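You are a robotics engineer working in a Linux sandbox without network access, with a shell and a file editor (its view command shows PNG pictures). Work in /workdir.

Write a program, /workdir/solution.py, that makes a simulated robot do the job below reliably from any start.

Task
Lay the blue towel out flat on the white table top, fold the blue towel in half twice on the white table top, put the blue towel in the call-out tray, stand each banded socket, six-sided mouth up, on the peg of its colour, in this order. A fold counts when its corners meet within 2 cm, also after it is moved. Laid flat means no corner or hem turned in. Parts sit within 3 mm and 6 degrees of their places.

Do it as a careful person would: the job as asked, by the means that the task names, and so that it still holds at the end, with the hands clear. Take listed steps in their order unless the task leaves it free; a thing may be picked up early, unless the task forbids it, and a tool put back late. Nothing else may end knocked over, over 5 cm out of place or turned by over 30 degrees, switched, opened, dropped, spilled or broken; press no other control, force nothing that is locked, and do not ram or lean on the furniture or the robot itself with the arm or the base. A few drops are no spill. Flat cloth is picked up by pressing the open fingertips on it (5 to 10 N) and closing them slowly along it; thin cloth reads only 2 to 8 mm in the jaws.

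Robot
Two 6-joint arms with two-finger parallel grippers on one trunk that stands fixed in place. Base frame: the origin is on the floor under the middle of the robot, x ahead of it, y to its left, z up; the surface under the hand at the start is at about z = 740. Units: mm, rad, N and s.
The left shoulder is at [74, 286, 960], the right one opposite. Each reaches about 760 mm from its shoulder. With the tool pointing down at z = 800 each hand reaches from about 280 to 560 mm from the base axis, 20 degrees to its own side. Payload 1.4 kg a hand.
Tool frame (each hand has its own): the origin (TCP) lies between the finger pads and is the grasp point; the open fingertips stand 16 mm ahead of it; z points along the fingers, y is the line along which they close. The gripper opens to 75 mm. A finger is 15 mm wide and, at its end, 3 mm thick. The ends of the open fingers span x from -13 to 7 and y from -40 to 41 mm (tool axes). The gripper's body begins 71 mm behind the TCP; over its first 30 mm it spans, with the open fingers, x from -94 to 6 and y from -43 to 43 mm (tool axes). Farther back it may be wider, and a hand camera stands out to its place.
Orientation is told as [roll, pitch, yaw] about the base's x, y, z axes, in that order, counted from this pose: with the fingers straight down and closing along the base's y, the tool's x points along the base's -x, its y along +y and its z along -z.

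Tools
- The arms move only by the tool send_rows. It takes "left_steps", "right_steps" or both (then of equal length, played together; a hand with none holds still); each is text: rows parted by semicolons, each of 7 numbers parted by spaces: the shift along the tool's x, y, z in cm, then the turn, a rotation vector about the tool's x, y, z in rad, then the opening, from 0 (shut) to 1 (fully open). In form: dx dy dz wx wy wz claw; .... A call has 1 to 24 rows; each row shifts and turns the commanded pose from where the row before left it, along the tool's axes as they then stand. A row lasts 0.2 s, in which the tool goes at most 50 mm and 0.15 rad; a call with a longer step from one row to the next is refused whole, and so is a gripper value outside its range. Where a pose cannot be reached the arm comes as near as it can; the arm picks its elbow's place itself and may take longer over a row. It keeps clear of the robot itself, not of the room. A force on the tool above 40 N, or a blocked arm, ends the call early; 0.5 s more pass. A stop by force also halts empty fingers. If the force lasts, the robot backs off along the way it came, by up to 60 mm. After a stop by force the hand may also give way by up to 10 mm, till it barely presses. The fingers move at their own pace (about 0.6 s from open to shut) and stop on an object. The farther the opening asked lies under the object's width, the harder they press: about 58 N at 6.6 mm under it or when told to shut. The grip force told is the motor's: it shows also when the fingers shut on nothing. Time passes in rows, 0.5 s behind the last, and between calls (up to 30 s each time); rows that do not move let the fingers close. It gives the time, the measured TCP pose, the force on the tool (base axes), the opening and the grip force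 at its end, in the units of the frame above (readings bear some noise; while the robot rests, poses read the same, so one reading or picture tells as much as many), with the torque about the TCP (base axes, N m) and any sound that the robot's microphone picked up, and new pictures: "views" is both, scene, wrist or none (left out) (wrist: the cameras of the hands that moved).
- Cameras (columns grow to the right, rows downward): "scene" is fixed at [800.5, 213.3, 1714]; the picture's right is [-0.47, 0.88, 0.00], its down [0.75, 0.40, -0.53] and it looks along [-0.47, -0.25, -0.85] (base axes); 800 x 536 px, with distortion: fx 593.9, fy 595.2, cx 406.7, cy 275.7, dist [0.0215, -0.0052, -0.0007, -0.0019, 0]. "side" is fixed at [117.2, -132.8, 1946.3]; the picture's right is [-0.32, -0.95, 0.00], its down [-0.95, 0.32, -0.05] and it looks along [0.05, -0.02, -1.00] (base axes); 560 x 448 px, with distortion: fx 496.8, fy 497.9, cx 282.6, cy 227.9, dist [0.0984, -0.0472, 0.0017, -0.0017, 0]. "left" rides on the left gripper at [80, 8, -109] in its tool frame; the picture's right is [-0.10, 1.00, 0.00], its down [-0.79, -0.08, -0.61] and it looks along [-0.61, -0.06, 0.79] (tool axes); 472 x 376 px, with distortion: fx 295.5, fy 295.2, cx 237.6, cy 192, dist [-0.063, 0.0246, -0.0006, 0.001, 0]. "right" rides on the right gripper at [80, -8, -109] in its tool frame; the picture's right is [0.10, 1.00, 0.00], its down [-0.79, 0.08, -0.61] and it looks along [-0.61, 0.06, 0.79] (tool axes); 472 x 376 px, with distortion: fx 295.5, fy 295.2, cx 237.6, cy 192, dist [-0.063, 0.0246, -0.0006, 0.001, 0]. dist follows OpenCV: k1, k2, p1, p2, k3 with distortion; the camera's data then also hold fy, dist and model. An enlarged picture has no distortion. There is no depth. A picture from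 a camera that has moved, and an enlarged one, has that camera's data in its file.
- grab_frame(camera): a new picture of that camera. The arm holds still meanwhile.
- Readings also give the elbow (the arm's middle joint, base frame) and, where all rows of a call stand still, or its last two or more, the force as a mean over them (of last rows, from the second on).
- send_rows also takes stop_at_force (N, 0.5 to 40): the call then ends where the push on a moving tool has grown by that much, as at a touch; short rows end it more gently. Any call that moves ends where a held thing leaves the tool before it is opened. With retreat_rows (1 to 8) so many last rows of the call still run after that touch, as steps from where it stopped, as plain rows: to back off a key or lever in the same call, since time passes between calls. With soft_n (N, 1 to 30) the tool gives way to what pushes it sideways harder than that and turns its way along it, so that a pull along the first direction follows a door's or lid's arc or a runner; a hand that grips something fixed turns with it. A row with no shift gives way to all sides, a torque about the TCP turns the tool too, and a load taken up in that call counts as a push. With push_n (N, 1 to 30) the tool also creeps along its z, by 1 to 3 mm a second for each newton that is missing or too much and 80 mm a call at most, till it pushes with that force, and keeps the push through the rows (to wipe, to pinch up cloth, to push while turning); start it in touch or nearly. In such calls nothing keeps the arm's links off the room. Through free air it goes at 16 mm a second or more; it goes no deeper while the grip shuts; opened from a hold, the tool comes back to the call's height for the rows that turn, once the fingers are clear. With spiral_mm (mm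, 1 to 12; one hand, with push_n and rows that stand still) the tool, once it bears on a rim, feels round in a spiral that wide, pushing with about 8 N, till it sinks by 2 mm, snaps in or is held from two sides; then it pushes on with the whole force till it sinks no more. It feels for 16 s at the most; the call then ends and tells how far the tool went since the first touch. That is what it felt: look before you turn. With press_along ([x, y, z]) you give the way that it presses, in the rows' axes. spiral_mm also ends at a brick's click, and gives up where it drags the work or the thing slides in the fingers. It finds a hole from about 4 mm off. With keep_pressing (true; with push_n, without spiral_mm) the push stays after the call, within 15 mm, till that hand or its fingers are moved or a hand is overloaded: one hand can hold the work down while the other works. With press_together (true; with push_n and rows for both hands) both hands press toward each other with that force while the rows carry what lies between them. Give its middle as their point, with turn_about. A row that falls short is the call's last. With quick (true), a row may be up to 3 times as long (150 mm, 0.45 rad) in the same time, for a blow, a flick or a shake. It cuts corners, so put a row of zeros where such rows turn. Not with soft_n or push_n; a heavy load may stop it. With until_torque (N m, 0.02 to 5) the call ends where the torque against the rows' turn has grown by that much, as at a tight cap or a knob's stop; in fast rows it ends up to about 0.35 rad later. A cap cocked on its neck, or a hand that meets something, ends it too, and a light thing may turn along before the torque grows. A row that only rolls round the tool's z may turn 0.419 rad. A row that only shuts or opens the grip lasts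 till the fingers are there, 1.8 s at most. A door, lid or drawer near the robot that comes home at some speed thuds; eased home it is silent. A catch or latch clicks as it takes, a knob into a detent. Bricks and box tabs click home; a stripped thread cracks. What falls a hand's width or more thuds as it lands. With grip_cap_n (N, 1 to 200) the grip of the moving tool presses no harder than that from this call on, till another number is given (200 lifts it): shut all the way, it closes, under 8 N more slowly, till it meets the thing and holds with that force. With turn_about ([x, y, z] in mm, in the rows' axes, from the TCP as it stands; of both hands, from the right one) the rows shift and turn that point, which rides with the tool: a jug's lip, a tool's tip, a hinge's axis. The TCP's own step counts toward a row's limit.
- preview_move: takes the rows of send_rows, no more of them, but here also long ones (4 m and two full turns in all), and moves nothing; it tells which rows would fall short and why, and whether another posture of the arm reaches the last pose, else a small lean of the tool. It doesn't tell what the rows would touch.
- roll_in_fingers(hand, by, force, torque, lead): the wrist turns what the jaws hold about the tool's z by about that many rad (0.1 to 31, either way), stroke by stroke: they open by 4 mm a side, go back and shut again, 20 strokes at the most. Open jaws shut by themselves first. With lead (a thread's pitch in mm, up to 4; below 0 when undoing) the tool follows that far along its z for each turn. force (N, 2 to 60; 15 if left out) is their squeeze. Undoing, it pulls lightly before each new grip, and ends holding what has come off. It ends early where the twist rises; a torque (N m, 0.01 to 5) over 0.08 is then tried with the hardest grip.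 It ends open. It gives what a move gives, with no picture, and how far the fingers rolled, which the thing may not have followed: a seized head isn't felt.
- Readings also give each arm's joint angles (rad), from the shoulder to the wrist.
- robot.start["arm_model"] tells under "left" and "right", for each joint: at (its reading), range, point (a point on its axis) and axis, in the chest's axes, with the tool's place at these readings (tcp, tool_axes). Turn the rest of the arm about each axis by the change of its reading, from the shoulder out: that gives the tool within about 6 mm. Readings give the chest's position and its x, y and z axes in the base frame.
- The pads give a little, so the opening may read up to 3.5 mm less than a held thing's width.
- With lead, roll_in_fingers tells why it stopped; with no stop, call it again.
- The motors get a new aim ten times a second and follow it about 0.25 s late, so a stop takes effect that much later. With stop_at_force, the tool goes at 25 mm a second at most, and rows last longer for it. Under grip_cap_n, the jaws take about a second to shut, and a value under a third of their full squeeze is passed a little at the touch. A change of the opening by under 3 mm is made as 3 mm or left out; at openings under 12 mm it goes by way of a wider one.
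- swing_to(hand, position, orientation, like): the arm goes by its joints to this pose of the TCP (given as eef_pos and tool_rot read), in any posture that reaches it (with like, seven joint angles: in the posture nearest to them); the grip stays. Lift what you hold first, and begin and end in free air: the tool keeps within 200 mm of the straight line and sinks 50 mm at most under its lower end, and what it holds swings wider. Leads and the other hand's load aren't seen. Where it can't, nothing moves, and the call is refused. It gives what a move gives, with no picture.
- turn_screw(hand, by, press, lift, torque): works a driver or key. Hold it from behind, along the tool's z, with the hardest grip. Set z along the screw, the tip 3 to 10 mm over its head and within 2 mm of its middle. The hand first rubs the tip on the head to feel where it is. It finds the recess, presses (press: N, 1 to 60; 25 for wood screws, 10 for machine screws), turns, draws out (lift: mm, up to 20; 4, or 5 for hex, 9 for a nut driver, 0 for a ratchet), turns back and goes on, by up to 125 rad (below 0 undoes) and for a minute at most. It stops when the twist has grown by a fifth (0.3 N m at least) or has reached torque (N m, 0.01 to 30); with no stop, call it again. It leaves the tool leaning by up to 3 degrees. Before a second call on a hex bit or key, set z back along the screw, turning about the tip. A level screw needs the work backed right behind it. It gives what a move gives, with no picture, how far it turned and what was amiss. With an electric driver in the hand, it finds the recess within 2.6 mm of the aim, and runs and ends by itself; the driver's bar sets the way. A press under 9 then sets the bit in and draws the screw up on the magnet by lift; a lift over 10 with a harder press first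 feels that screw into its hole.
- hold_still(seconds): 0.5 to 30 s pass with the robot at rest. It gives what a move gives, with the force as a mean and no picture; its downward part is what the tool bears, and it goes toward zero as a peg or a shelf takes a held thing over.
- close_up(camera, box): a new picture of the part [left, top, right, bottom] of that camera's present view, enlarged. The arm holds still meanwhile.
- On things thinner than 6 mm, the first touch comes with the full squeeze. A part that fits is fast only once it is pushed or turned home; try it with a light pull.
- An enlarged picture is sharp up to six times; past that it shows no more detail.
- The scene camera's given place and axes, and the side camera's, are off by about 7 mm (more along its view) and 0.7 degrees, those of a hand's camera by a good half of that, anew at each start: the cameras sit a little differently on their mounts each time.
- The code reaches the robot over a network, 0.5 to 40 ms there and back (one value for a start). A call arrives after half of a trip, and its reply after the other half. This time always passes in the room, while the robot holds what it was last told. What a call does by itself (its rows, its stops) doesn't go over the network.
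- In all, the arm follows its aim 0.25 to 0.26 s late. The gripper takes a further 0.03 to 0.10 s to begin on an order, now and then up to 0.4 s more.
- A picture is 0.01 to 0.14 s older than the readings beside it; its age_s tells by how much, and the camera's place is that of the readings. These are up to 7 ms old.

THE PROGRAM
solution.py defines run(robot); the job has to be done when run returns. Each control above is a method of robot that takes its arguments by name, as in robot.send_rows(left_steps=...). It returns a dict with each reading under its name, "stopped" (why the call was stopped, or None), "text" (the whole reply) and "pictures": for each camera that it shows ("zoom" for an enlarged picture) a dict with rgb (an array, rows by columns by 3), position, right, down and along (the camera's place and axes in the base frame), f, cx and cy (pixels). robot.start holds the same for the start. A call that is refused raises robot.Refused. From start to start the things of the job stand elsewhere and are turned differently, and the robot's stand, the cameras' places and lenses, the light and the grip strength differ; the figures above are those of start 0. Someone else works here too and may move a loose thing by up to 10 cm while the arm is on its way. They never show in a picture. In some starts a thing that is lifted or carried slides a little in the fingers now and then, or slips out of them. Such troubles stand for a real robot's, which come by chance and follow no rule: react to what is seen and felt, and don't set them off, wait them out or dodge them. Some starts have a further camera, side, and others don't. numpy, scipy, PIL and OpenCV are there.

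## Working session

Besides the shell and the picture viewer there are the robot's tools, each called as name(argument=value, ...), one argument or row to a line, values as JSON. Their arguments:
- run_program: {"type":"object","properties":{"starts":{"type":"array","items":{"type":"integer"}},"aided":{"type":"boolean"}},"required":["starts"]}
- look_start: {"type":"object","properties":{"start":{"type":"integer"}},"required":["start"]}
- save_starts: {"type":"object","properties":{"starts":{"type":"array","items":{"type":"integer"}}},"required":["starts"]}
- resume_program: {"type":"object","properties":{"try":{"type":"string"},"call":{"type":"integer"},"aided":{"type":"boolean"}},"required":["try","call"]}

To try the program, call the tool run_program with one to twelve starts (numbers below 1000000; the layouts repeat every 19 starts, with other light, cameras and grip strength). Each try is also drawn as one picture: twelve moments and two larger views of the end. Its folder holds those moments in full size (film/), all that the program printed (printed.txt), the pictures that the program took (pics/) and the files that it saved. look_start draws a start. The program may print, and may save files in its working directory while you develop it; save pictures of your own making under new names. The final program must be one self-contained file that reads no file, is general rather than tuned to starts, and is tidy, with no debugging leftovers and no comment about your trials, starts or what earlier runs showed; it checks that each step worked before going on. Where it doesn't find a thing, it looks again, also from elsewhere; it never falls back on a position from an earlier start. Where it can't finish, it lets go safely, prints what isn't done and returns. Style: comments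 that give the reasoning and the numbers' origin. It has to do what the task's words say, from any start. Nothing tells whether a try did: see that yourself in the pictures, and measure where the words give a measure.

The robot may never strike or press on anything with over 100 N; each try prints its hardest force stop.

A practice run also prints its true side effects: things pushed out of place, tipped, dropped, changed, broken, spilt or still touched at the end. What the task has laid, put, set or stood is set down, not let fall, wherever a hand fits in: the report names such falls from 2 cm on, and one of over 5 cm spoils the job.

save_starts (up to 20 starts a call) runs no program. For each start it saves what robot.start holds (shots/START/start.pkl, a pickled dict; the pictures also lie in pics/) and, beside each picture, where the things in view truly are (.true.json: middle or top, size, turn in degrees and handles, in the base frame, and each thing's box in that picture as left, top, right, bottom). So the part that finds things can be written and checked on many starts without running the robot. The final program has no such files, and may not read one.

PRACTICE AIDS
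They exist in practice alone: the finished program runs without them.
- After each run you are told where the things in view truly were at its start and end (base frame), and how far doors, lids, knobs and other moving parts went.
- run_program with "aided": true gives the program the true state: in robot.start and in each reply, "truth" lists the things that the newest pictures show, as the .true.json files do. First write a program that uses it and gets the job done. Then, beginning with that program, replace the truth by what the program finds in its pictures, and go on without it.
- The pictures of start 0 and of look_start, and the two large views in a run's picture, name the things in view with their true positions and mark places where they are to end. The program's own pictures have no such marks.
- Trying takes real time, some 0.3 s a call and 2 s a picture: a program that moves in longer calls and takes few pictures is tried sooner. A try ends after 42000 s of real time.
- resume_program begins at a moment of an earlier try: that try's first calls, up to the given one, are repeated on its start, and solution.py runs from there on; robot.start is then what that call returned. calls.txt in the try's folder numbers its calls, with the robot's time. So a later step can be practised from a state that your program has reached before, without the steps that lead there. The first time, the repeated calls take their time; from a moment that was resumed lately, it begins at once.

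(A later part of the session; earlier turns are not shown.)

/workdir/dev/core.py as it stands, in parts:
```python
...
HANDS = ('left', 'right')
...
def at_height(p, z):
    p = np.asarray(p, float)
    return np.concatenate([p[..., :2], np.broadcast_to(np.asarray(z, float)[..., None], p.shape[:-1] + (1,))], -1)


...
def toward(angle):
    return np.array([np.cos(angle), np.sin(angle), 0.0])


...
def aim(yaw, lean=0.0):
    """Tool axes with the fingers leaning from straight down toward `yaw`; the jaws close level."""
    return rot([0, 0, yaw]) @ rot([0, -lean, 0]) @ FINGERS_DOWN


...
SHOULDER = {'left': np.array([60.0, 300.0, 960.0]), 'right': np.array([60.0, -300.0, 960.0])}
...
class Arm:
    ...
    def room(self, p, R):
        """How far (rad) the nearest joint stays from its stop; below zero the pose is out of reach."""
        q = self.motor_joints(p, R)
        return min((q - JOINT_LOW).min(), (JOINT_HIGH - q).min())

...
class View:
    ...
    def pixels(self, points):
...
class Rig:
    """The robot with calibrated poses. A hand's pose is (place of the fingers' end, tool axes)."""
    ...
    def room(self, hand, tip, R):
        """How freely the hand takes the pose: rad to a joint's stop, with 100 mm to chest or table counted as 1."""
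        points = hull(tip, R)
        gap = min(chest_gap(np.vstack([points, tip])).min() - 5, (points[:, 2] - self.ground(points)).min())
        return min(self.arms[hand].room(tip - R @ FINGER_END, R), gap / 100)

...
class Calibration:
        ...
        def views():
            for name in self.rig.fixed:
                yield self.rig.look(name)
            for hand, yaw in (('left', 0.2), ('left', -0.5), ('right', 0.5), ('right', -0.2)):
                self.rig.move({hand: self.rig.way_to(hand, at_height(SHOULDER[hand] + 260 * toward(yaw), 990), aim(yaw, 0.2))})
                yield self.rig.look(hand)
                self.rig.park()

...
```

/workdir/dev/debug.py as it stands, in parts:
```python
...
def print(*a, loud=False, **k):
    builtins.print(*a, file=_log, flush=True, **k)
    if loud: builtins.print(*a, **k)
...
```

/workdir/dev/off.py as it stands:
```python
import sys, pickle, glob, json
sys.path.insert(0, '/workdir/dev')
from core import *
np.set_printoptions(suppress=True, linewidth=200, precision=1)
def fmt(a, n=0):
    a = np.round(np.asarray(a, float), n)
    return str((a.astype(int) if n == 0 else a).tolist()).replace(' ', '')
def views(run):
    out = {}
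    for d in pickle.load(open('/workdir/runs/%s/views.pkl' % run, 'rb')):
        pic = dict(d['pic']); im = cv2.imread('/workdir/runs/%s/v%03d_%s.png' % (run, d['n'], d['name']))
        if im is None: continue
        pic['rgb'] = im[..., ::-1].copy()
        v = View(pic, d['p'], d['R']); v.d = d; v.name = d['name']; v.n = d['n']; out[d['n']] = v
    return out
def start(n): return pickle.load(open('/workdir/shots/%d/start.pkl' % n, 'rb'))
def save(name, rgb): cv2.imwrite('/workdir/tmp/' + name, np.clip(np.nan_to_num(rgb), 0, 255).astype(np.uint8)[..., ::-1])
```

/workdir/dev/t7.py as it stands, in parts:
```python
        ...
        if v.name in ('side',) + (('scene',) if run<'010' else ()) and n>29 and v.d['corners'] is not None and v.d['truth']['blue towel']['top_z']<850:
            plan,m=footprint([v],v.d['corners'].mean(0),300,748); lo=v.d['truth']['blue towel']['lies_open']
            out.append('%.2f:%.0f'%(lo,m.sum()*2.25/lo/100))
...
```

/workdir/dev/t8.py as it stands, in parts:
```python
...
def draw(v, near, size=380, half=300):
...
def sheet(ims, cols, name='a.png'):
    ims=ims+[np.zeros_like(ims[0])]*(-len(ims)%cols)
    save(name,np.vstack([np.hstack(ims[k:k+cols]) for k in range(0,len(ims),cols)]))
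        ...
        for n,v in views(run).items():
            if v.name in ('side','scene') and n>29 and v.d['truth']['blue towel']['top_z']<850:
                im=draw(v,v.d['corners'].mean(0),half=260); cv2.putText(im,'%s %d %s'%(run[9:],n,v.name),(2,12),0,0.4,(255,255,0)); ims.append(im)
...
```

```bash
cd /workdir; for s in 0 2 3 4; do echo "=== $s"; cut -c1-190 runs/015_start$s/log.txt | head -70; done
```

```text
=== 0
calibrated at 30
edge [-192,0,0] [1.0,-0.0,0.0] lane [195,-170,742] [0.99,0.15,0.0]
survey at 32 2
     towel [[493,-140,741],[458,-254,741],[418,-407,742],[391,-249,741]] 0.21 top 815.0
flat? 141 x 275 area 0.203 blunt [50,17,61,23]
pair 0.410 [490,-140] 0.59 [415,-404] 0.75 ['92', '60']
pair 0.072 [378,-237] 0.17 [415,-404] 0.75 ['57', '52']
pair 0.060 [490,-140] 0.59 [360,-392] 0.06 ['102', '54']
pair 0.047 [490,-140] 0.59 [347,-314] 0.04 ['110', '34']
pair 0.043 [528,-281] 0.21 [415,-404] 0.75 [None, '54']
  #33 t76 r17 r [510,-266,806] F[8,0,-1] o75.0 g0 
  #35 t78 r3 r [505,-267,748] F[-1,0,2] o48.0 g0 
  #36 t80 r9 r [504,-267,735] F[-2,0,9] o48.0 g0 
  #37 t83 r9 r [502,-268,735] F[3,-1,11] o4.2 g58 
  #38 t84 r2 r [502,-268,735] F[2,0,10] o4.2 g58 
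  #39 t85 r2 r [504,-268,755] F[4,0,-2] o4.2 g58 
  #40 t88 r13 r [311,-191,754] F[-1,1,3] o4.2 g58 
  #41 t89 r1 r [310,-191,752] F[1,0,4] o4.2 g58 
  #42 t90 r2 r [310,-192,751] F[3,1,-1] o47.7 g0 
  #43 t91 r2 r [310,-191,794] F[0,0,-2] o47.7 g0 
  #44 t94 r14 r [52,-562,950] F[0,5,-2] o74.7 g0 
survey at 46 2
     towel [[373,-85,761],[334,-220,741],[432,-333,743],[357,-244,741]] 0.22 top 801.0
flat? 283 x 150 area 0.204 blunt [27,9,22,70]
pair 0.162 [236,-142] 0.06 [429,-331] 0.88 ['30', '34']
pair 0.086 [376,-95] 0.04 [429,-331] 0.88 ['51', '36']
pair 0.075 [351,-153] 0.08 [429,-331] 0.88 ['26', '36']
pair 0.067 [355,-196] 0.18 [429,-331] 0.88 ['46', '35']
pair 0.025 [236,-142] 0.06 [362,-376] 0.24 ['32', '33']
pair 0.020 [376,-95] 0.04 [362,-376] 0.24 ['46', '39']
pair 0.018 [351,-153] 0.08 [362,-376] 0.24 ['31', '39']
pair 0.016 [355,-196] 0.18 [362,-376] 0.24 ['44', '39']
  #47 t98 r13 r [397,-341,807] F[-3,0,1] o74.7 g0 
  #49 t99 r3 r [391,-349,747] F[0,1,2] o47.7 g0 
  #50 t101 r9 r [390,-350,736] F[0,1,8] o47.7 g0 
  #51 t106 r9 r [389,-348,735] F[0,0,12] o2.4 g58 
  #52 t106 r2 r [389,-348,735] F[2,0,10] o2.4 g58 
  #53 t108 r2 r [391,-349,758] F[6,-1,-2] o2.4 g58 
  #54 t110 r12 r [313,-192,755] F[0,-2,8] o2.4 g58 
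  #55 t111 r1 r [313,-192,751] F[-2,-1,5] o2.4 g58 
  #56 t112 r2 r [312,-193,749] F[-2,0,2] o48.3 g0 
  #57 t113 r2 r [310,-194,793] F[-1,0,-3] o48.3 g0 
  #58 t116 r14 r [52,-560,952] F[0,4,-2] o75.0 g0 
survey at 60 2
     towel [[346,-91,766],[309,-233,743],[332,-180,741],[338,-254,742]] 0.17 top 803.0
flat? 206 x 135 area 0.154 blunt [11,2,43,45]
pair 0.037 [354,-99] 0.03 [329,-306] 0.52 ['47', '33']
pair 0.030 [212,-152] 0.16 [329,-306] 0.52 ['39', '39']
pair 0.010 [212,-152] 0.16 [344,-253] 0.14 ['49', '29']
pair 0.005 [212,-152] 0.16 [263,-297] 0.05 ['47', '31']
pair 0.005 [354,-99] 0.03 [263,-297] 0.05 ['55', '23']
pair 0.005 [212,-152] 0.16 [354,-99] 0.03 ['37', '82']
pair 0.004 [354,-99] 0.03 [344,-253] 0.14 ['47', '34']
  #61 t120 r13 r [309,-281,804] F[0,-1,2] o75.0 g0 
  #63 t121 r3 r [300,-294,749] F[0,1,2] o48.0 g0 
  #64 t124 r9 r [300,-294,739] F[-1,0,8] o48.0 g0 
  #65 t131 r9 r [299,-291,739] F[0,-1,10] o6.0 g10 
  #66 t132 r2 r [299,-291,739] F[0,-1,10] o6.0 g10 
  #67 t134 r2 r [300,-294,759] F[-2,0,1] o3.9 g57 
  #68 t136 r9 r [311,-194,753] F[1,1,2] o3.9 g58 
  #69 t137 r1 r [311,-194,752] F[0,0,2] o3.9 g58 
  #70 t138 r2 r [311,-194,752] F[0,1,0] o47.7 g0 
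  #71 t139 r2 r [309,-193,796] F[2,0,-2] o47.7 g0 
  #72 t142 r14 r [55,-561,949] F[0,4,-2] o74.7 g0 
survey at 74 2
     towel [[332,-65,786],[312,-184,742],[315,-128,741],[340,-164,741]] 0.15 top 813.0
flat? 158 x 144 area 0.139 blunt [8,3,29,31]
pair 0.020 [202,-131] 0.14 [357,-218] 0.40 ['52', '50']
pair 0.017 [267,-78] 0.10 [357,-218] 0.40 ['35', '40']
pair 0.016 [214,-106] 0.12 [357,-218] 0.40 ['51', '47']
=== 2
calibrated at 30
edge [-192,0,0] [1.0,0.01,0.0] lane [205,40,742] [1.0,0.0,0.0]
survey at 32 2
     towel [[463,196,753],[401,83,741],[300,-3,742],[325,103,741]] 0.16 top 828.0
flat? 115 x 267 area 0.142 blunt [53,17,24,40]
pair 0.072 [461,200] 0.25 [296,-4] 0.30 ['36', '83']
pair 0.054 [461,200] 0.25 [260,57] 0.27 ['49', '61']
pair 0.029 [409,190] 0.08 [296,-4] 0.30 ['35', '82']
pair 0.022 [409,190] 0.08 [260,57] 0.27 ['38', '62']
pair 0.020 [260,57] 0.27 [468,151] 0.05 ['33', '45']
pair 0.020 [461,200] 0.25 [271,9] 0.06 ['39', '68']
pair 0.019 [468,151] 0.05 [296,-4] 0.30 ['40', '70']
pair 0.016 [324,118] 0.37 [461,200] 0.25 ['33', '58']
pair 0.009 [409,190] 0.08 [271,9] 0.06 ['35', '69']
pair 0.009 [468,151] 0.05 [271,9] 0.06 ['43', '60']
pair 0.008 [296,-4] 0.30 [436,63] 0.04 ['37', '36']
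pair 0.007 [260,57] 0.27 [436,63] 0.04 ['31', '32']
pair 0.004 [271,9] 0.06 [436,63] 0.04 ['26', '37']
  #33 t71 r24 r [347,11,881] F[4,6,0] o75.0 g0 
  #34 t73 r5 r [333,87,808] F[0,1,1] o75.0 g0 
  #36 t74 r3 r [326,91,748] F[5,6,-1] o48.1 g0 
  #37 t76 r9 r [327,89,738] F[-1,0,9] o47.8 g0 
  #38 t84 r9 r [331,88,737] F[-2,-1,10] o4.8 g14 
  #39 t85 r2 r [330,88,737] F[0,0,10] o4.8 g13 
  #40 t86 r2 r [327,89,752] F[0,0,-3] o4.4 g10 
  #41 t88 r9 r [314,1,755] F[-1,0,2] o4.4 g11 
  #42 t89 r1 r [314,0,752] F[1,1,1] o4.4 g11 
  #43 t90 r2 r [314,0,751] F[0,-2,1] o47.8 g0 
  #44 t91 r2 r [314,-1,795] F[1,0,-4] o47.8 g0 
  #45 t96 r24 r [147,-516,939] F[-1,3,-2] o74.8 g0 
  #46 t98 r4 r [51,-560,950] F[0,3,-2] o74.8 g0 
survey at 48 2
     towel [[367,220,774],[409,81,741],[350,-77,745],[260,26,741]] 0.3 top 804.0
flat? 334 x 156 area 0.297 blunt [26,43,14,65]
pair 0.143 [451,153] 0.23 [292,-114] 0.51 ['32', '62']
  #49 t103 r24 l [366,328,891] F[0,2,-1] o75.0 g0 
  #50 t106 r11 l [419,163,805] F[0,1,2] o75.0 g0 
  #52 t107 r3 l [421,163,747] F[0,0,1] o48.1 g0 
  #53 t109 r9 l [421,163,736] F[-3,1,9] o47.8 g0 
  #54 t114 r9 l [426,164,737] F[-2,2,12] o2.8 g56 
  #55 t114 r2 l [426,165,738] F[0,0,10] o2.8 g56 
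  #56 t115 r2 l [421,164,755] F[0,-1,-2] o2.3 g56 
  #57 t121 r24 r [286,-76,806] F[0,0,2] o74.8 g0 
  #58 t121 r1 r [286,-76,807] F[1,0,1] o74.8 g0 
  #60 t123 r3 r [283,-82,749] F[0,0,0] o47.8 g0 
  #61 t125 r9 r [283,-82,739] F[0,-1,9] o47.6 g0 
  #62 t133 r9 r [279,-82,739] F[0,0,10] o3.5 g11 
  #63 t134 r2 r [279,-82,739] F[0,1,9] o3.5 g12 
  #64 t135 r2 r [282,-83,759] F[4,3,-2] o3.2 g11 
  #65 t139 r16 l [525,27,1072] F[-6,3,-3] o2.3 g56 | r [527,-247,1073] F[-8,-2,-5] o3.2 g10 
  #66 t142 r16 r [525,-295,1072] F[3,2,2] o3.2 g11 
  #67 t146 r16 r [525,-339,1072] F[0,1,-1] o3.2 g11 
  #68 t150 r16 r [523,-371,1071] F[2,2,1] o3.2 g11 
  #69 t154 r16 r [522,-387,1071] F[-4,3,-3] o3.2 g11 
span 424
     towel [[553,38,1008],[510,-17,941],[546,-411,1030],[516,-318,906]] 0.13 top 1104.0
  #70 t158 r18 l [269,24,750] F[-2,3,2] o2.3 g56 | r [264,-386,751] F[0,3,3] o3.0 g8 
  #71 t159 r3 l [241,32,750] F[2,-2,-1] o48.3 g0 | r [239,-389,751] F[2,0,-1] o47.6 g0 
  #72 t160 r2 l [240,31,795] F[2,1,-3] o48.3 g0 | r [239,-388,795] F[0,0,-2] o47.6 g0 
  #73 t165 r24 l [176,487,935] F[-2,-2,-1] o75.0 g0 | r [101,-533,936] F[0,2,-1] o74.5 g0 
  #74 t167 r6 l [53,560,951] F[0,-5,-2] o75.0 g0 | r [51,-560,953] F[1,4,-2] o74.5 g0 
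survey at 76 2
     towel [[306,68,741],[387,-30,741],[317,-431,749],[432,-331,742]] 0.55 top 758.0
flat? 495 x 185 area 0.535 blunt [85,86,28,19]
pair 2.252 [304,69] 0.73 [431,-330] 0.64 ['36', '36']
  #77 t173 r24 l [276,45,876] F[-3,4,0] o75.0 g0 
  #78 t174 r3 l [277,45,812] F[1,0,1] o75.0 g0 
  #80 t175 r3 l [277,43,747] F[0,0,2] o48.1 g0 
  #81 t177 r9 l [276,44,739] F[0,0,10] o47.8 g0 
  #82 t182 r9 l [274,46,738] F[-2,1,11] o2.3 g56 
=== 3
calibrated at 34
edge [-194,0,0] [1.0,-0.0,0.0] lane [195,-200,742] [1.0,0.1,0.0]
survey at 36 2
     towel [[457,-212,744],[339,-259,741],[209,-297,746],[358,-203,744]] 0.19 top 825.0
flat? 139 x 278 area 0.198 blunt [57,19,37,59]
pair 0.097 [177,-268] 0.30 [359,-201] 0.65 ['105', '34']
pair 0.077 [177,-268] 0.30 [407,-186] 0.65 ['105', '38']
pair 0.053 [177,-268] 0.30 [451,-206] 0.29 ['109', '30']
pair 0.033 [407,-186] 0.65 [371,-333] 0.08 ['73', '28']
pair 0.025 [203,-286] 0.02 [407,-186] 0.65 ['80', '38']
pair 0.023 [177,-268] 0.30 [451,-249] 0.06 ['116', '24']
pair 0.023 [177,-268] 0.30 [371,-333] 0.08 ['96', '34']
pair 0.022 [203,-286] 0.02 [359,-201] 0.65 ['79', '36']
pair 0.013 [203,-286] 0.02 [451,-206] 0.29 ['85', '28']
pair 0.006 [203,-286] 0.02 [451,-249] 0.06 ['94', '25']
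pair 0.005 [203,-286] 0.02 [371,-333] 0.08 ['81', '34']
  #37 t81 r21 r [339,-229,805] F[2,0,2] o75.0 g0 
  #39 t82 r3 r [352,-236,748] F[-3,0,2] o47.9 g0 
  #40 t84 r9 r [352,-237,742] F[0,0,11] o47.9 g0 
  #41 t91 r9 r [352,-239,738] F[-1,0,10] o0.0 g44 
  #42 t92 r2 r [352,-239,738] F[0,0,10] o0.0 g44 
  #43 t93 r2 r [354,-238,757] F[3,2,-3] o0.0 g44 
  #44 t95 r7 r [341,-230,807] F[0,0,2] o75.0 g0 
  #46 t96 r3 r [348,-226,746] F[-2,-1,3] o55.9 g0 
  #47 t98 r9 r [348,-228,741] F[-2,0,9] o55.9 g0 
  #48 t111 r9 r [349,-231,740] F[0,0,10] o6.1 g7 
  #49 t112 r2 r [349,-231,740] F[-1,-1,10] o6.1 g6 
  #50 t113 r2 r [349,-228,758] F[1,0,-2] o2.0 g57 
  #51 t115 r7 r [309,-227,753] F[0,-1,2] o2.0 g57 
  #52 t116 r1 r [309,-227,752] F[-2,-1,3] o2.0 g58 
  #53 t117 r2 r [308,-228,751] F[0,0,0] o47.9 g0 
  #54 t118 r2 r [308,-228,796] F[1,0,-2] o47.9 g0 
  #55 t122 r20 r [53,-560,950] F[0,4,-1] o75.0 g0 
survey at 57 2
     towel [[463,-220,749],[344,-270,741],[195,-293,743],[320,-237,741]] 0.23 top 801.0
flat? 130 x 297 area 0.218 blunt [59,14,34,41]
pair 0.082 [159,-246] 0.32 [465,-216] 0.29 ['98', '38']
pair 0.028 [159,-246] 0.32 [443,-267] 0.09 ['75', '29']
pair 0.026 [159,-246] 0.32 [423,-199] 0.09 ['63', '32']
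pair 0.024 [191,-284] 0.04 [465,-216] 0.29 ['85', '38']
pair 0.021 [228,-183] 0.06 [465,-216] 0.29 ['67', '39']
pair 0.020 [244,-184] 0.03 [465,-216] 0.29 ['64', '39']
pair 0.018 [159,-246] 0.32 [390,-313] 0.04 ['120', '30']
pair 0.009 [191,-284] 0.04 [423,-199] 0.09 ['81', '32']
pair 0.008 [191,-284] 0.04 [443,-267] 0.09 ['93', '31']
pair 0.008 [228,-183] 0.06 [443,-267] 0.09 ['64', '24']
pair 0.006 [228,-183] 0.06 [390,-313] 0.04 ['52', '24']
pair 0.006 [228,-183] 0.06 [423,-199] 0.09 ['66', '32']
pair 0.006 [244,-184] 0.03 [443,-267] 0.09 ['59', '23']
pair 0.005 [191,-284] 0.04 [390,-313] 0.04 ['104', '32']
pair 0.005 [244,-184] 0.03 [390,-313] 0.04 ['45', '23']
pair 0.005 [244,-184] 0.03 [423,-199] 0.09 ['62', '32']
  #58 t129 r19 r [194,-247,805] F[0,1,2] o75.0 g0 
  #60 t130 r3 r [187,-248,748] F[0,0,2] o47.9 g0 
  #61 t132 r9 r [182,-250,742] F[3,1,9] o47.9 g0 
  #62 t140 r9 r [178,-250,743] F[2,0,2] o4.4 g6 
  #63 t141 r2 r [176,-251,742] F[4,1,16] o4.4 g7 
  #64 t142 r2 r [186,-248,754] F[0,0,1] o3.2 g57 
  #65 t143 r10 r [187,-248,772] F[1,0,-2] o3.1 g57 
  #66 t144 r2 r [186,-247,762] F[0,1,1] o3.1 g57 
  #67 t145 r2 r [186,-248,762] F[-1,0,1] o47.8 g0 
  #68 t146 r2 r [186,-248,777] F[-1,0,-1] o47.8 g0 
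  #69 t147 r16 r [186,-248,777] F[0,0,-2] o74.6 g0 
  #70 t148 r16 r [186,-248,777] F[1,0,-2] o74.6 g0 
  #71 t149 r16 r [186,-248,777] F[0,0,-2] o74.6 g0 
survey at 75 2
     towel [[463,-220,749],[344,-270,741],[175,-274,741],[310,-233,741]] 0.23 top 803.0
flat? 114 x 166 area 0.073 blunt [50,18,11,24]
pair 0.011 [326,-309] 0.02 [465,-216] 0.30 ['130', '46']
pair 0.008 [297,-232] 0.00 [465,-216] 0.30 ['138', '38']
=== 4
calibrated at 30
edge [-194,0,0] [1.0,-0.0,0.0] lane [215,10,742] [1.0,0.0,0.0]
survey at 32 2
     towel [[471,202,741],[413,142,741],[342,-29,741],[351,147,741]] 0.18 top 841.0
flat? 264 x 127 area 0.171 blunt [16,61,35,35]
pair 0.061 [470,203] 0.27 [357,-29] 0.36 ['50', '68']
pair 0.039 [470,203] 0.27 [324,-28] 0.15 ['51', '50']
pair 0.032 [391,193] 0.12 [357,-29] 0.36 ['33', '79']
pair 0.029 [347,144] 0.20 [357,-29] 0.36 ['28', '79']
pair 0.017 [470,203] 0.27 [439,55] 0.17 ['44', '53']
pair 0.014 [391,193] 0.12 [324,-28] 0.15 ['34', '62']
pair 0.012 [347,144] 0.20 [324,-28] 0.15 ['31', '68']
  #33 t70 r20 r [339,4,807] F[-1,0,1] o75.0 g0 
  #35 t71 r3 r [340,3,748] F[0,0,2] o48.0 g0 
  #36 t74 r9 r [339,2,736] F[-1,0,9] o48.0 g0 
  #37 t76 r9 r [337,4,737] F[2,3,2] o5.5 g1 stopped in row 8 (right hand): the held thing left the tool; the commanded pose is now the measured one
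  #38 t78 r2 r [336,4,736] F[3,2,9] o2.2 g53 
  #39 t78 r2 r [337,3,757] F[4,1,-2] o2.2 g53 
  #40 t80 r7 r [326,-28,753] F[1,0,2] o2.2 g54 
  #41 t81 r1 r [325,-28,752] F[-2,-2,1] o2.2 g52 
  #42 t82 r2 r [325,-29,752] F[1,0,1] o48.2 g0 
  #43 t83 r2 r [324,-30,795] F[0,0,-2] o48.2 g0 
  #44 t87 r18 r [53,-558,950] F[1,4,-2] o75.0 g0 
survey at 46 2
     towel [[475,194,749],[413,142,741],[272,-64,741],[294,108,741]] 0.27 top 797.0
flat? 323 x 145 area 0.255 blunt [45,7,69,52]
pair 0.034 [472,193] 0.10 [275,-70] 0.17 ['58', '68']
pair 0.033 [472,193] 0.10 [317,-83] 0.19 ['54', '73']
pair 0.020 [460,147] 0.06 [275,-70] 0.17 ['37', '65']
pair 0.015 [460,147] 0.06 [317,-83] 0.19 ['36', '76']
  #47 t93 r24 l [366,327,892] F[1,-1,1] o75.0 g0 
  #48 t96 r11 l [425,157,807] F[-1,0,1] o75.0 g0 
  #50 t97 r3 l [421,150,748] F[3,0,1] o48.0 g0 
  #51 t100 r9 l [421,151,736] F[-2,1,10] o48.0 g0 
  #52 t102 r9 l [420,157,741] F[-2,1,13] o7.3 g26 
  #53 t103 r2 l [419,158,741] F[1,0,11] o6.6 g22 
  #54 t104 r2 l [419,153,756] F[3,-2,-2] o4.4 g9 
  #55 t108 r18 r [314,-58,807] F[0,1,2] o75.0 g0 
  #57 t109 r3 r [311,-58,749] F[0,0,2] o48.0 g0 
  #58 t112 r9 r [311,-57,736] F[0,-3,10] o48.0 g0 
  #59 t116 r9 r [313,-53,735] F[0,-1,9] o2.9 g53 
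  #60 t117 r2 r [313,-53,735] F[-2,-1,11] o2.9 g53 
  #61 t118 r2 r [311,-58,758] F[0,0,-2] o2.9 g53 
  #62 t122 r16 l [533,-4,1074] F[2,-2,3] o4.4 g9 | r [530,-232,1074] F[-5,0,-4] o2.9 g53 
  #63 t125 r16 r [529,-283,1074] F[-8,0,-6] o2.9 g53 
  #64 t129 r16 r [527,-333,1077] F[-5,1,-3] o2.9 g52 
  #65 t133 r16 r [525,-358,1078] F[-3,2,-4] o2.9 g53 
  #66 t136 r16 r [523,-380,1077] F[-6,4,-5] o2.9 g53 
span 385
     towel [[532,48,1073],[545,-40,908],[510,-366,1064],[489,-321,952]] 0.18 top 1109.0
  #67 t141 r20 l [279,-9,751] F[2,-3,2] o4.4 g9 | r [277,-377,753] F[1,3,2] o2.9 g53 
  #68 t142 r3 l [251,3,749] F[2,-3,0] o48.2 g0 | r [253,-382,752] F[3,0,-1] o48.4 g0 
  #69 t143 r2 l [249,2,794] F[0,0,-2] o48.2 g0 | r [252,-383,797] F[0,1,-3] o48.4 g0 
  #70 t148 r24 l [183,489,935] F[-1,-3,-2] o75.0 g0 | r [110,-535,933] F[-1,4,-1] o75.0 g0 
  #71 t150 r6 l [54,560,949] F[0,-6,-2] o75.0 g0 | r [52,-560,952] F[1,4,-1] o75.0 g0 
survey at 73 2
     towel [[260,43,741],[464,-70,741],[241,-404,741],[366,-327,741]] 0.47 top 782.0
flat? 422 x 235 area 0.467 blunt [32,32,7,133]
pair 1.029 [462,-69] 0.66 [294,-418] 0.28 ['36', '41']
  #74 t156 r24 l [424,203,900] F[-5,1,-1] o75.0 g0 
  #75 t159 r11 l [431,-59,807] F[6,-6,1] o75.0 g0 
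  #77 t160 r3 l [425,-60,749] F[1,0,2] o48.0 g0 
  #78 t162 r9 l [424,-59,733] F[4,-4,9] o48.0 g0 
  #79 t165 r9 l [424,-56,732] F[-3,3,8] o2.2 g53 
  #80 t166 r2 l [424,-56,732] F[-2,3,9] o2.2 g53 
  #81 t166 r2 l [422,-59,753] F[9,-8,-1] o2.2 g52 
  #82 t169 r10 r [271,-384,807] F[1,-2,1] o75.0 g0 
  #84 t170 r3 r [256,-391,764] F[1,1,1] o48.0 g0 
  #85 t172 r9 r [255,-392,748] F[1,1,1] o48.0 g0 
  #86 t176 r9 r [254,-388,737] F[-2,-1,9] o0.0 g41 
```

```bash
cd /workdir && cat > dev/sheet.py <<'E'
"""sheet.py run... : top views of every survey (first view), one row per run"""
from t8 import *
import sys
cam=None
args=[a for a in sys.argv[1:] if not a.startswith('-')]
size=int(([a[2:] for a in sys.argv if a.startswith('-s')] or [300])[0]); cols=int(([a[2:] for a in sys.argv if a.startswith('-c')] or [5])[0])
name=([a[2:] for a in sys.argv if a.startswith('-n')] or ['side'])[0]
first=int(([a[2:] for a in sys.argv if a.startswith('-f')] or [29])[0])
ims=[]
for run in args:
    row=[]
    for n,v in views(run).items():
        if v.name==name and n>first and v.d['corners'] is not None:
            im=draw(v,v.d['corners'].mean(0),size=size,half=280); cv2.putText(im,'%s #%d %.2f'%(run[9:],n,v.d['truth']['blue towel']['lies_open']),(2,12),0,0.4,(255,255,0)); row.append(im)
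    ims+=row+[np.zeros((size,size,3))]*(-len(row)%cols)
sheet(ims,cols)
E
cd dev && python3 sheet.py 015_start2 015_start4 015_start5 015_start11 015_start17 && for s in 2 4 5 11 17; do echo "== $s"; grep -E "span|towel|stopped|edge" ../runs/015_start$s/log.txt | cut -c1-200; done
```

```text
== 2
edge [-192,0,0] [1.0,0.01,0.0] lane [205,40,742] [1.0,0.0,0.0]
     towel [[463,196,753],[401,83,741],[300,-3,742],[325,103,741]] 0.16 top 828.0
     towel [[367,220,774],[409,81,741],[350,-77,745],[260,26,741]] 0.3 top 804.0
span 424
     towel [[553,38,1008],[510,-17,941],[546,-411,1030],[516,-318,906]] 0.13 top 1104.0
     towel [[306,68,741],[387,-30,741],[317,-431,749],[432,-331,742]] 0.55 top 758.0
span 438
     towel [[537,24,1073],[516,-100,999],[480,-340,892],[546,-412,1072]] 0.17 top 1100.0
     towel [[269,26,760],[320,-114,741],[342,-373,741],[274,-403,750]] 0.39 top 765.0
     towel [[273,32,749],[322,-103,741],[339,-377,741],[273,-397,750]] 0.39 top 764.0
== 4
edge [-194,0,0] [1.0,-0.0,0.0] lane [215,10,742] [1.0,0.0,0.0]
     towel [[471,202,741],[413,142,741],[342,-29,741],[351,147,741]] 0.18 top 841.0
  #37 t76 r9 r [337,4,737] F[2,3,2] o5.5 g1 stopped in row 8 (right hand): the held thing left the tool; the commanded pose is now the measured one
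     towel [[475,194,749],[413,142,741],[272,-64,741],[294,108,741]] 0.27 top 797.0
span 385
     towel [[532,48,1073],[545,-40,908],[510,-366,1064],[489,-321,952]] 0.18 top 1109.0
     towel [[260,43,741],[464,-70,741],[241,-404,741],[366,-327,741]] 0.47 top 782.0
     towel [[258,44,741],[444,-60,742],[246,-415,741],[370,-325,741]] 0.48 top 777.0
  #111 t218 r9 r [310,-326,736] F[1,0,2] o5.1 g0 stopped in row 8 (right hand): the held thing left the tool; the commanded pose is now the measured one
span 408
     towel [[520,30,1062],[548,-132,908],[550,-441,984],[534,-327,882]] 0.14 top 1109.0
     towel [[253,3,741],[472,-133,742],[333,-504,745],[464,-338,741]] 0.57 top 762.0
== 5
edge [-194,0,0] [1.0,-0.0,0.0] lane [195,-270,742] [1.0,0.1,0.0]
     towel [[466,-305,747],[352,-329,741],[209,-358,741],[278,-272,741]] 0.17 top 837.0
     towel [[466,-307,745],[352,-329,741],[224,-369,741],[276,-249,741]] 0.19 top 830.0
     towel [[471,-320,748],[353,-329,741],[290,-327,741],[340,-195,743]] 0.2 top 812.0
     towel [[480,-336,746],[362,-333,741],[287,-333,741],[331,-266,761]] 0.16 top 801.0
     towel [[438,-384,743],[378,-284,741],[255,-331,759],[314,-243,741]] 0.19 top 799.0
== 11
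edge [-194,0,0] [1.0,-0.0,0.0] lane [195,140,742] [1.0,0.0,0.0]
     towel [[443,213,750],[391,99,741],[325,-52,742],[319,146,741]] 0.26 top 819.0
     towel [[435,215,754],[391,99,741],[321,-52,743],[298,132,741]] 0.24 top 797.0
     towel [[473,210,753],[401,106,741],[326,59,761],[347,206,741]] 0.23 top 796.0
     towel [[471,134,745],[385,69,741],[301,52,767],[350,203,741]] 0.24 top 798.0
     towel [[472,135,746],[386,69,741],[247,29,757],[351,115,741]] 0.23 top 798.0
== 17
edge [-194,0,0] [1.0,-0.0,0.0] lane [195,-150,742] [1.0,0.1,0.0]
     towel [[458,-192,751],[389,-268,741],[318,-409,741],[298,-253,741]] 0.2 top 814.0
     towel [[481,-214,751],[384,-250,741],[316,-199,747],[317,-172,741]] 0.16 top 808.0
  #53 t119 r9 r [320,-145,740] F[-1,0,3] o5.2 g2 stopped in row 8 (right hand): the held thing left the tool; the commanded pose is now the measured one
     towel [[481,-214,749],[384,-250,741],[302,-245,751],[317,-175,741]] 0.17 top 799.0
  #69 t152 r9 r [324,-186,739] F[2,1,2] o5.9 g3 stopped in row 8 (right hand): the held thing left the tool; the commanded pose is now the measured one
     towel [[481,-214,749],[384,-250,741],[276,-248,742],[326,-197,741]] 0.19 top 799.0
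     towel [[334,-155,741],[306,-227,741],[249,-245,741],[289,-174,741]] 0.14 top 811.0
```

View /workdir/tmp/a.png

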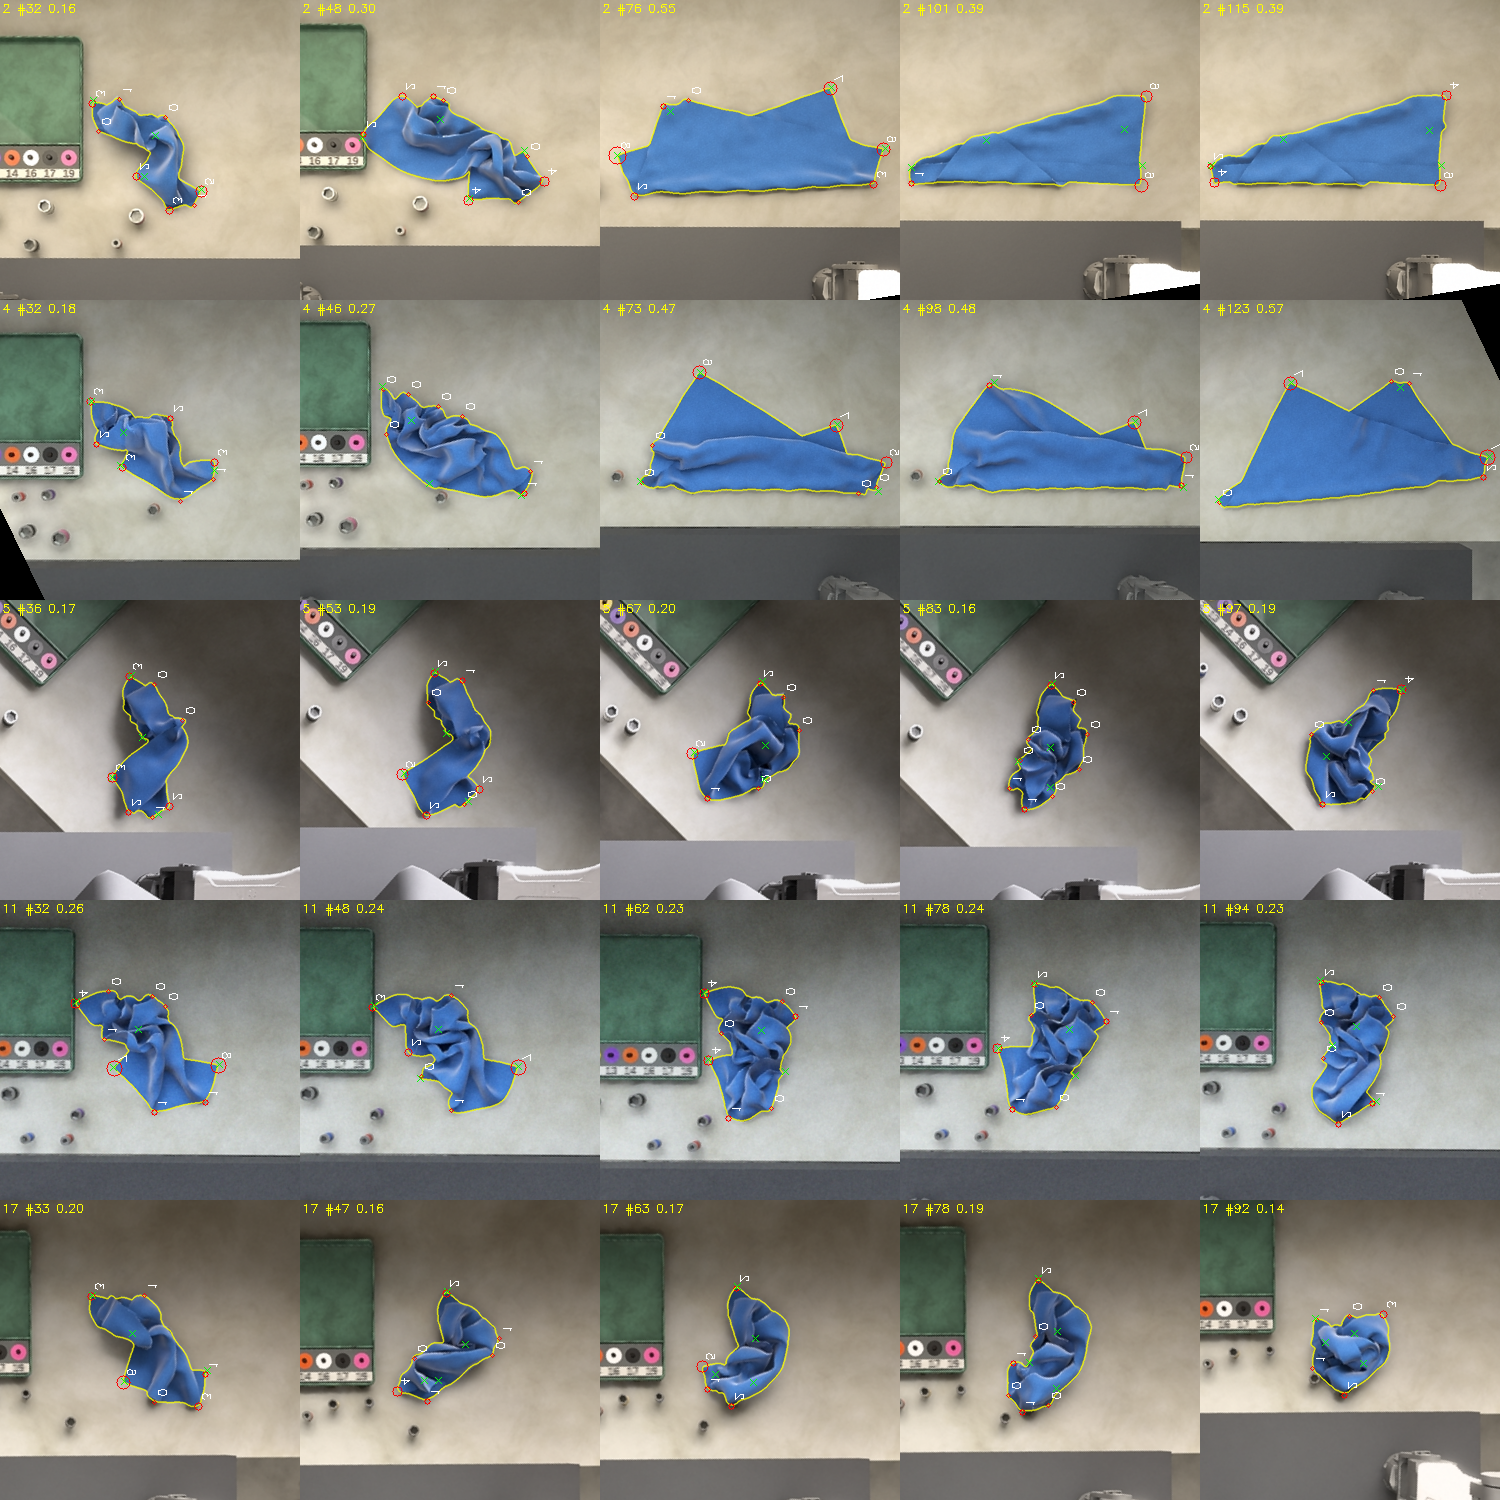

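```bash
cd /workdir
ls runs; cd dev; python3 - <<'E'
from off import *
import os
for run in sorted(os.listdir('/workdir/runs')):
    if not os.path.exists('/workdir/runs/%s/views.pkl'%run) or run[:3]=='015': continue
    for d in pickle.load(open('/workdir/runs/%s/views.pkl' % run, 'rb')):
        t=d['truth'].get('blue towel')
        if t and t['top_z']>1150: print(run,d['n'],d['name'],fmt(t['own_corners']),t['top_z'],{h:fmt(d['poses'][h][0]) for h in HANDS})
E
python3 -c "
import json;d=json.load(open('/workdir/shots/0/pics/000_scene.true.json'));print([t for t in (d if isinstance(d,list) else d['things']) if 'towel' in t['name']])"
```

```text
002_start2
003_start2
004_start2
005_start2
006_start0
006_start1
007_start2
008_start1
008_start12
008_start2
008_start3
008_start5
008_start8
009_start1
009_start4
009_start6
009_start7
010_start11
010_start12
010_start14
010_start15
010_start18
010_start2
011_start15
012_start15
013_start15
015_start0
015_start11
015_start17
015_start2
015_start3
015_start4
015_start5
015_start8
009_start4 38 scene [[481,87,941],[436,110,912],[400,44,972],[387,69,1060]] 1213.0 {'left': '[156,549,950]', 'right': '[450,53,1199]'}
009_start6 39 scene [[471,78,1049],[471,66,1006],[449,14,913],[395,52,960]] 1233.0 {'left': '[159,552,951]', 'right': '[434,53,1199]'}
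009_start7 44 scene [[456,-244,800],[460,-293,869],[404,-290,1147],[400,-259,1012]] 1226.0 {'left': '[153,555,951]', 'right': '[414,-269,1200]'}
009_start7 60 left [[329,-296,1278],[387,-352,1004],[407,-340,760],[353,-216,866]] 1278.0 {'left': '[250,-84,1000]', 'right': '[349,-297,1258]'}
009_start7 62 left [[329,-296,1278],[386,-352,1004],[407,-340,760],[353,-216,866]] 1278.0 {'left': '[363,-57,1003]', 'right': '[349,-297,1258]'}
009_start7 64 left [[329,-296,1278],[387,-351,1004],[408,-338,760],[351,-216,866]] 1278.0 {'left': '[157,-161,1002]', 'right': '[349,-297,1258]'}
009_start7 65 scene [[329,-296,1278],[388,-351,1004],[407,-338,760],[351,-216,866]] 1278.0 {'left': '[157,-161,1002]', 'right': '[349,-297,1258]'}
[{'name': 'blue towel', 'centre': [450.0, -269.0, 765.0], 'corners': [[350.0, -311.0, 748.0], [417.0, -411.0, 742.0], [523.0, -203.0, 760.0], [493.0, -145.0, 741.0]], 'top_z': 815.0, 'own_corners': [[493.0, -145.0, 741.0], [457.0, -258.0, 741.0], [417.0, -411.0, 742.0], [390.0, -253.0, 741.0]], 'lies_open': 0.21, 'box': [212, 237, 307, 353]}]
```

```bash
cd /workdir/dev; python3 - <<'E'
from off import *
V=views('009_start7')
ims=[]
for n in (60,62,64,65):
    v=V[n]; im=np.ascontiguousarray(v.rgb.copy())
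    for k,c in enumerate(v.d['truth']['blue towel']['own_corners']):
        q=tuple(np.int32(v.pixels(c))); cv2.drawMarker(im,q,(255,0,0),cv2.MARKER_TILTED_CROSS,8); cv2.putText(im,str(k),(q[0]+5,q[1]),0,0.5,(255,255,0))
    ims.append(cv2.resize(im,(int(im.shape[1]*376/im.shape[0]),376)))
save('a.png',np.hstack(ims))
E
```

```text
(no output)
```

View /workdir/tmp/a.png

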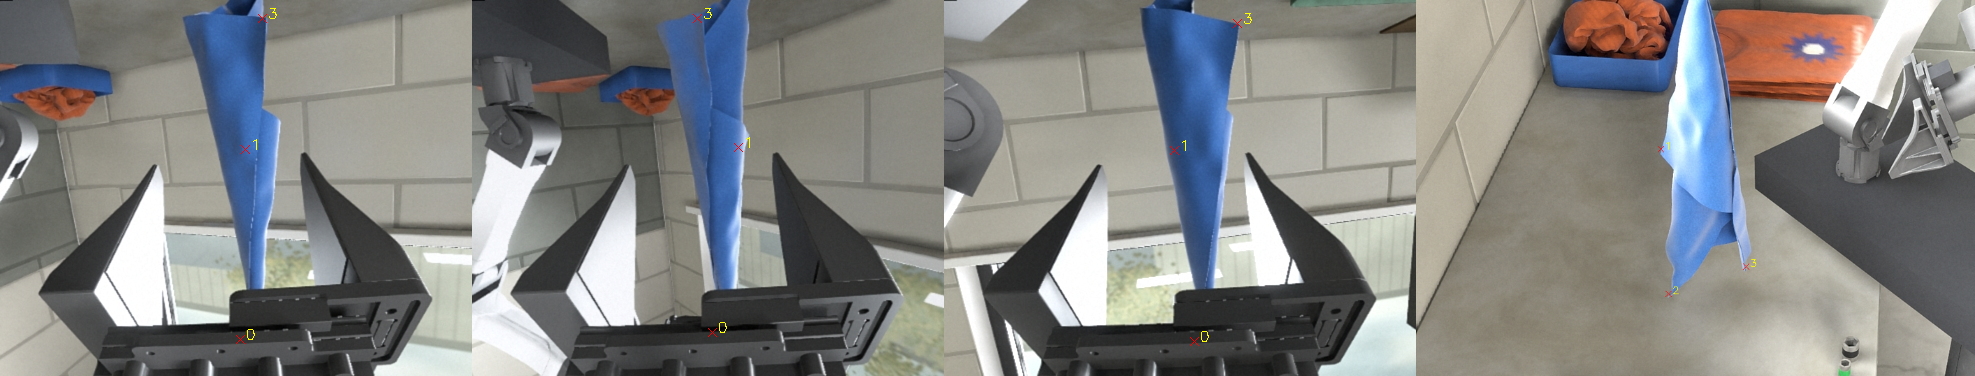

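```bash
cd /workdir
cd dev && python3 - <<'E'
from off import *
class Rb: start=start(0)
rig=Rig(Rb())
print('left taker: room by (dist, z) lean 85, yaw off 0 / +-0.35 at standoff 200')
for z in (850,900,1000,1100):
    row=[]
    for d in (450,500,550,600,650,700):
        b=-1.0; T=at_height(SHOULDER['left']+d*toward(b),z)
        r=[rig.room('left',T-s*toward(b+dy),aim(b+dy,1.5)) for s,dy in ((0,0),(80,0),(160,.4),(160,-.4),(160,.7))]
        row.append(fmt(r,1))
    print(z,*row)
print('right holder')
for z in (1300,1350,1400):
    row=[]
    for d in (280,320,360,400,450,500):
        T=at_height(SHOULDER['right']+d*toward(0.3),z)
        r=max((rig.room('right',T,aim(0.3,l)),l) for l in np.arange(0.5,1.8,0.05))
        row.append(fmt(r,2))
    print(z,*row)
E
```

```text
left taker: room by (dist, z) lean 85, yaw off 0 / +-0.35 at standoff 200
850 [-0.2,-0.6,-0.4,-0.4,-0.0] [-0.0,-0.3,-0.3,-0.3,-0.0] [0.1,-0.1,-0.1,-0.1,-0.0] [0.2,0.1,-0.0,0.0,-0.0] [0.2,0.2,-0.0,0.2,-0.0] [0.2,0.2,0.0,0.2,-0.0]
900 [0.1,-0.2,-0.0,0.0,-0.0] [0.2,-0.0,-0.0,0.1,-0.0] [0.3,0.1,-0.0,0.1,-0.0] [0.4,0.2,-0.0,0.2,-0.0] [0.6,0.4,-0.0,0.3,-0.0] [0.7,0.5,0.2,0.4,-0.0]
1000 [0.5,0.2,0.2,0.2,0.0] [0.7,0.4,0.4,0.4,0.1] [0.7,0.6,0.5,0.5,0.2] [0.8,0.7,0.5,0.7,0.3] [0.9,0.7,0.6,0.7,0.3] [1.0,0.8,0.6,0.8,0.4]
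1100 [0.8,0.6,0.4,0.4,0.0] [0.9,0.7,0.5,0.5,0.1] [1.1,0.8,0.6,0.6,0.2] [1.1,1.0,0.7,0.7,0.3] [1.2,1.1,0.8,0.8,0.3] [0.8,1.2,0.8,0.8,0.4]
right holder
1300 [0.86,1.5] [0.95,1.5] [1.06,1.55] [1.19,1.55] [1.3,1.65] [1.36,1.75]
1350 [0.9,1.65] [1.0,1.65] [1.11,1.65] [1.2,1.7] [1.23,1.75] [1.07,1.75]
1400 [0.97,1.75] [1.06,1.75] [1.08,1.75] [1.01,1.75] [0.88,1.75] [0.67,1.75]
```

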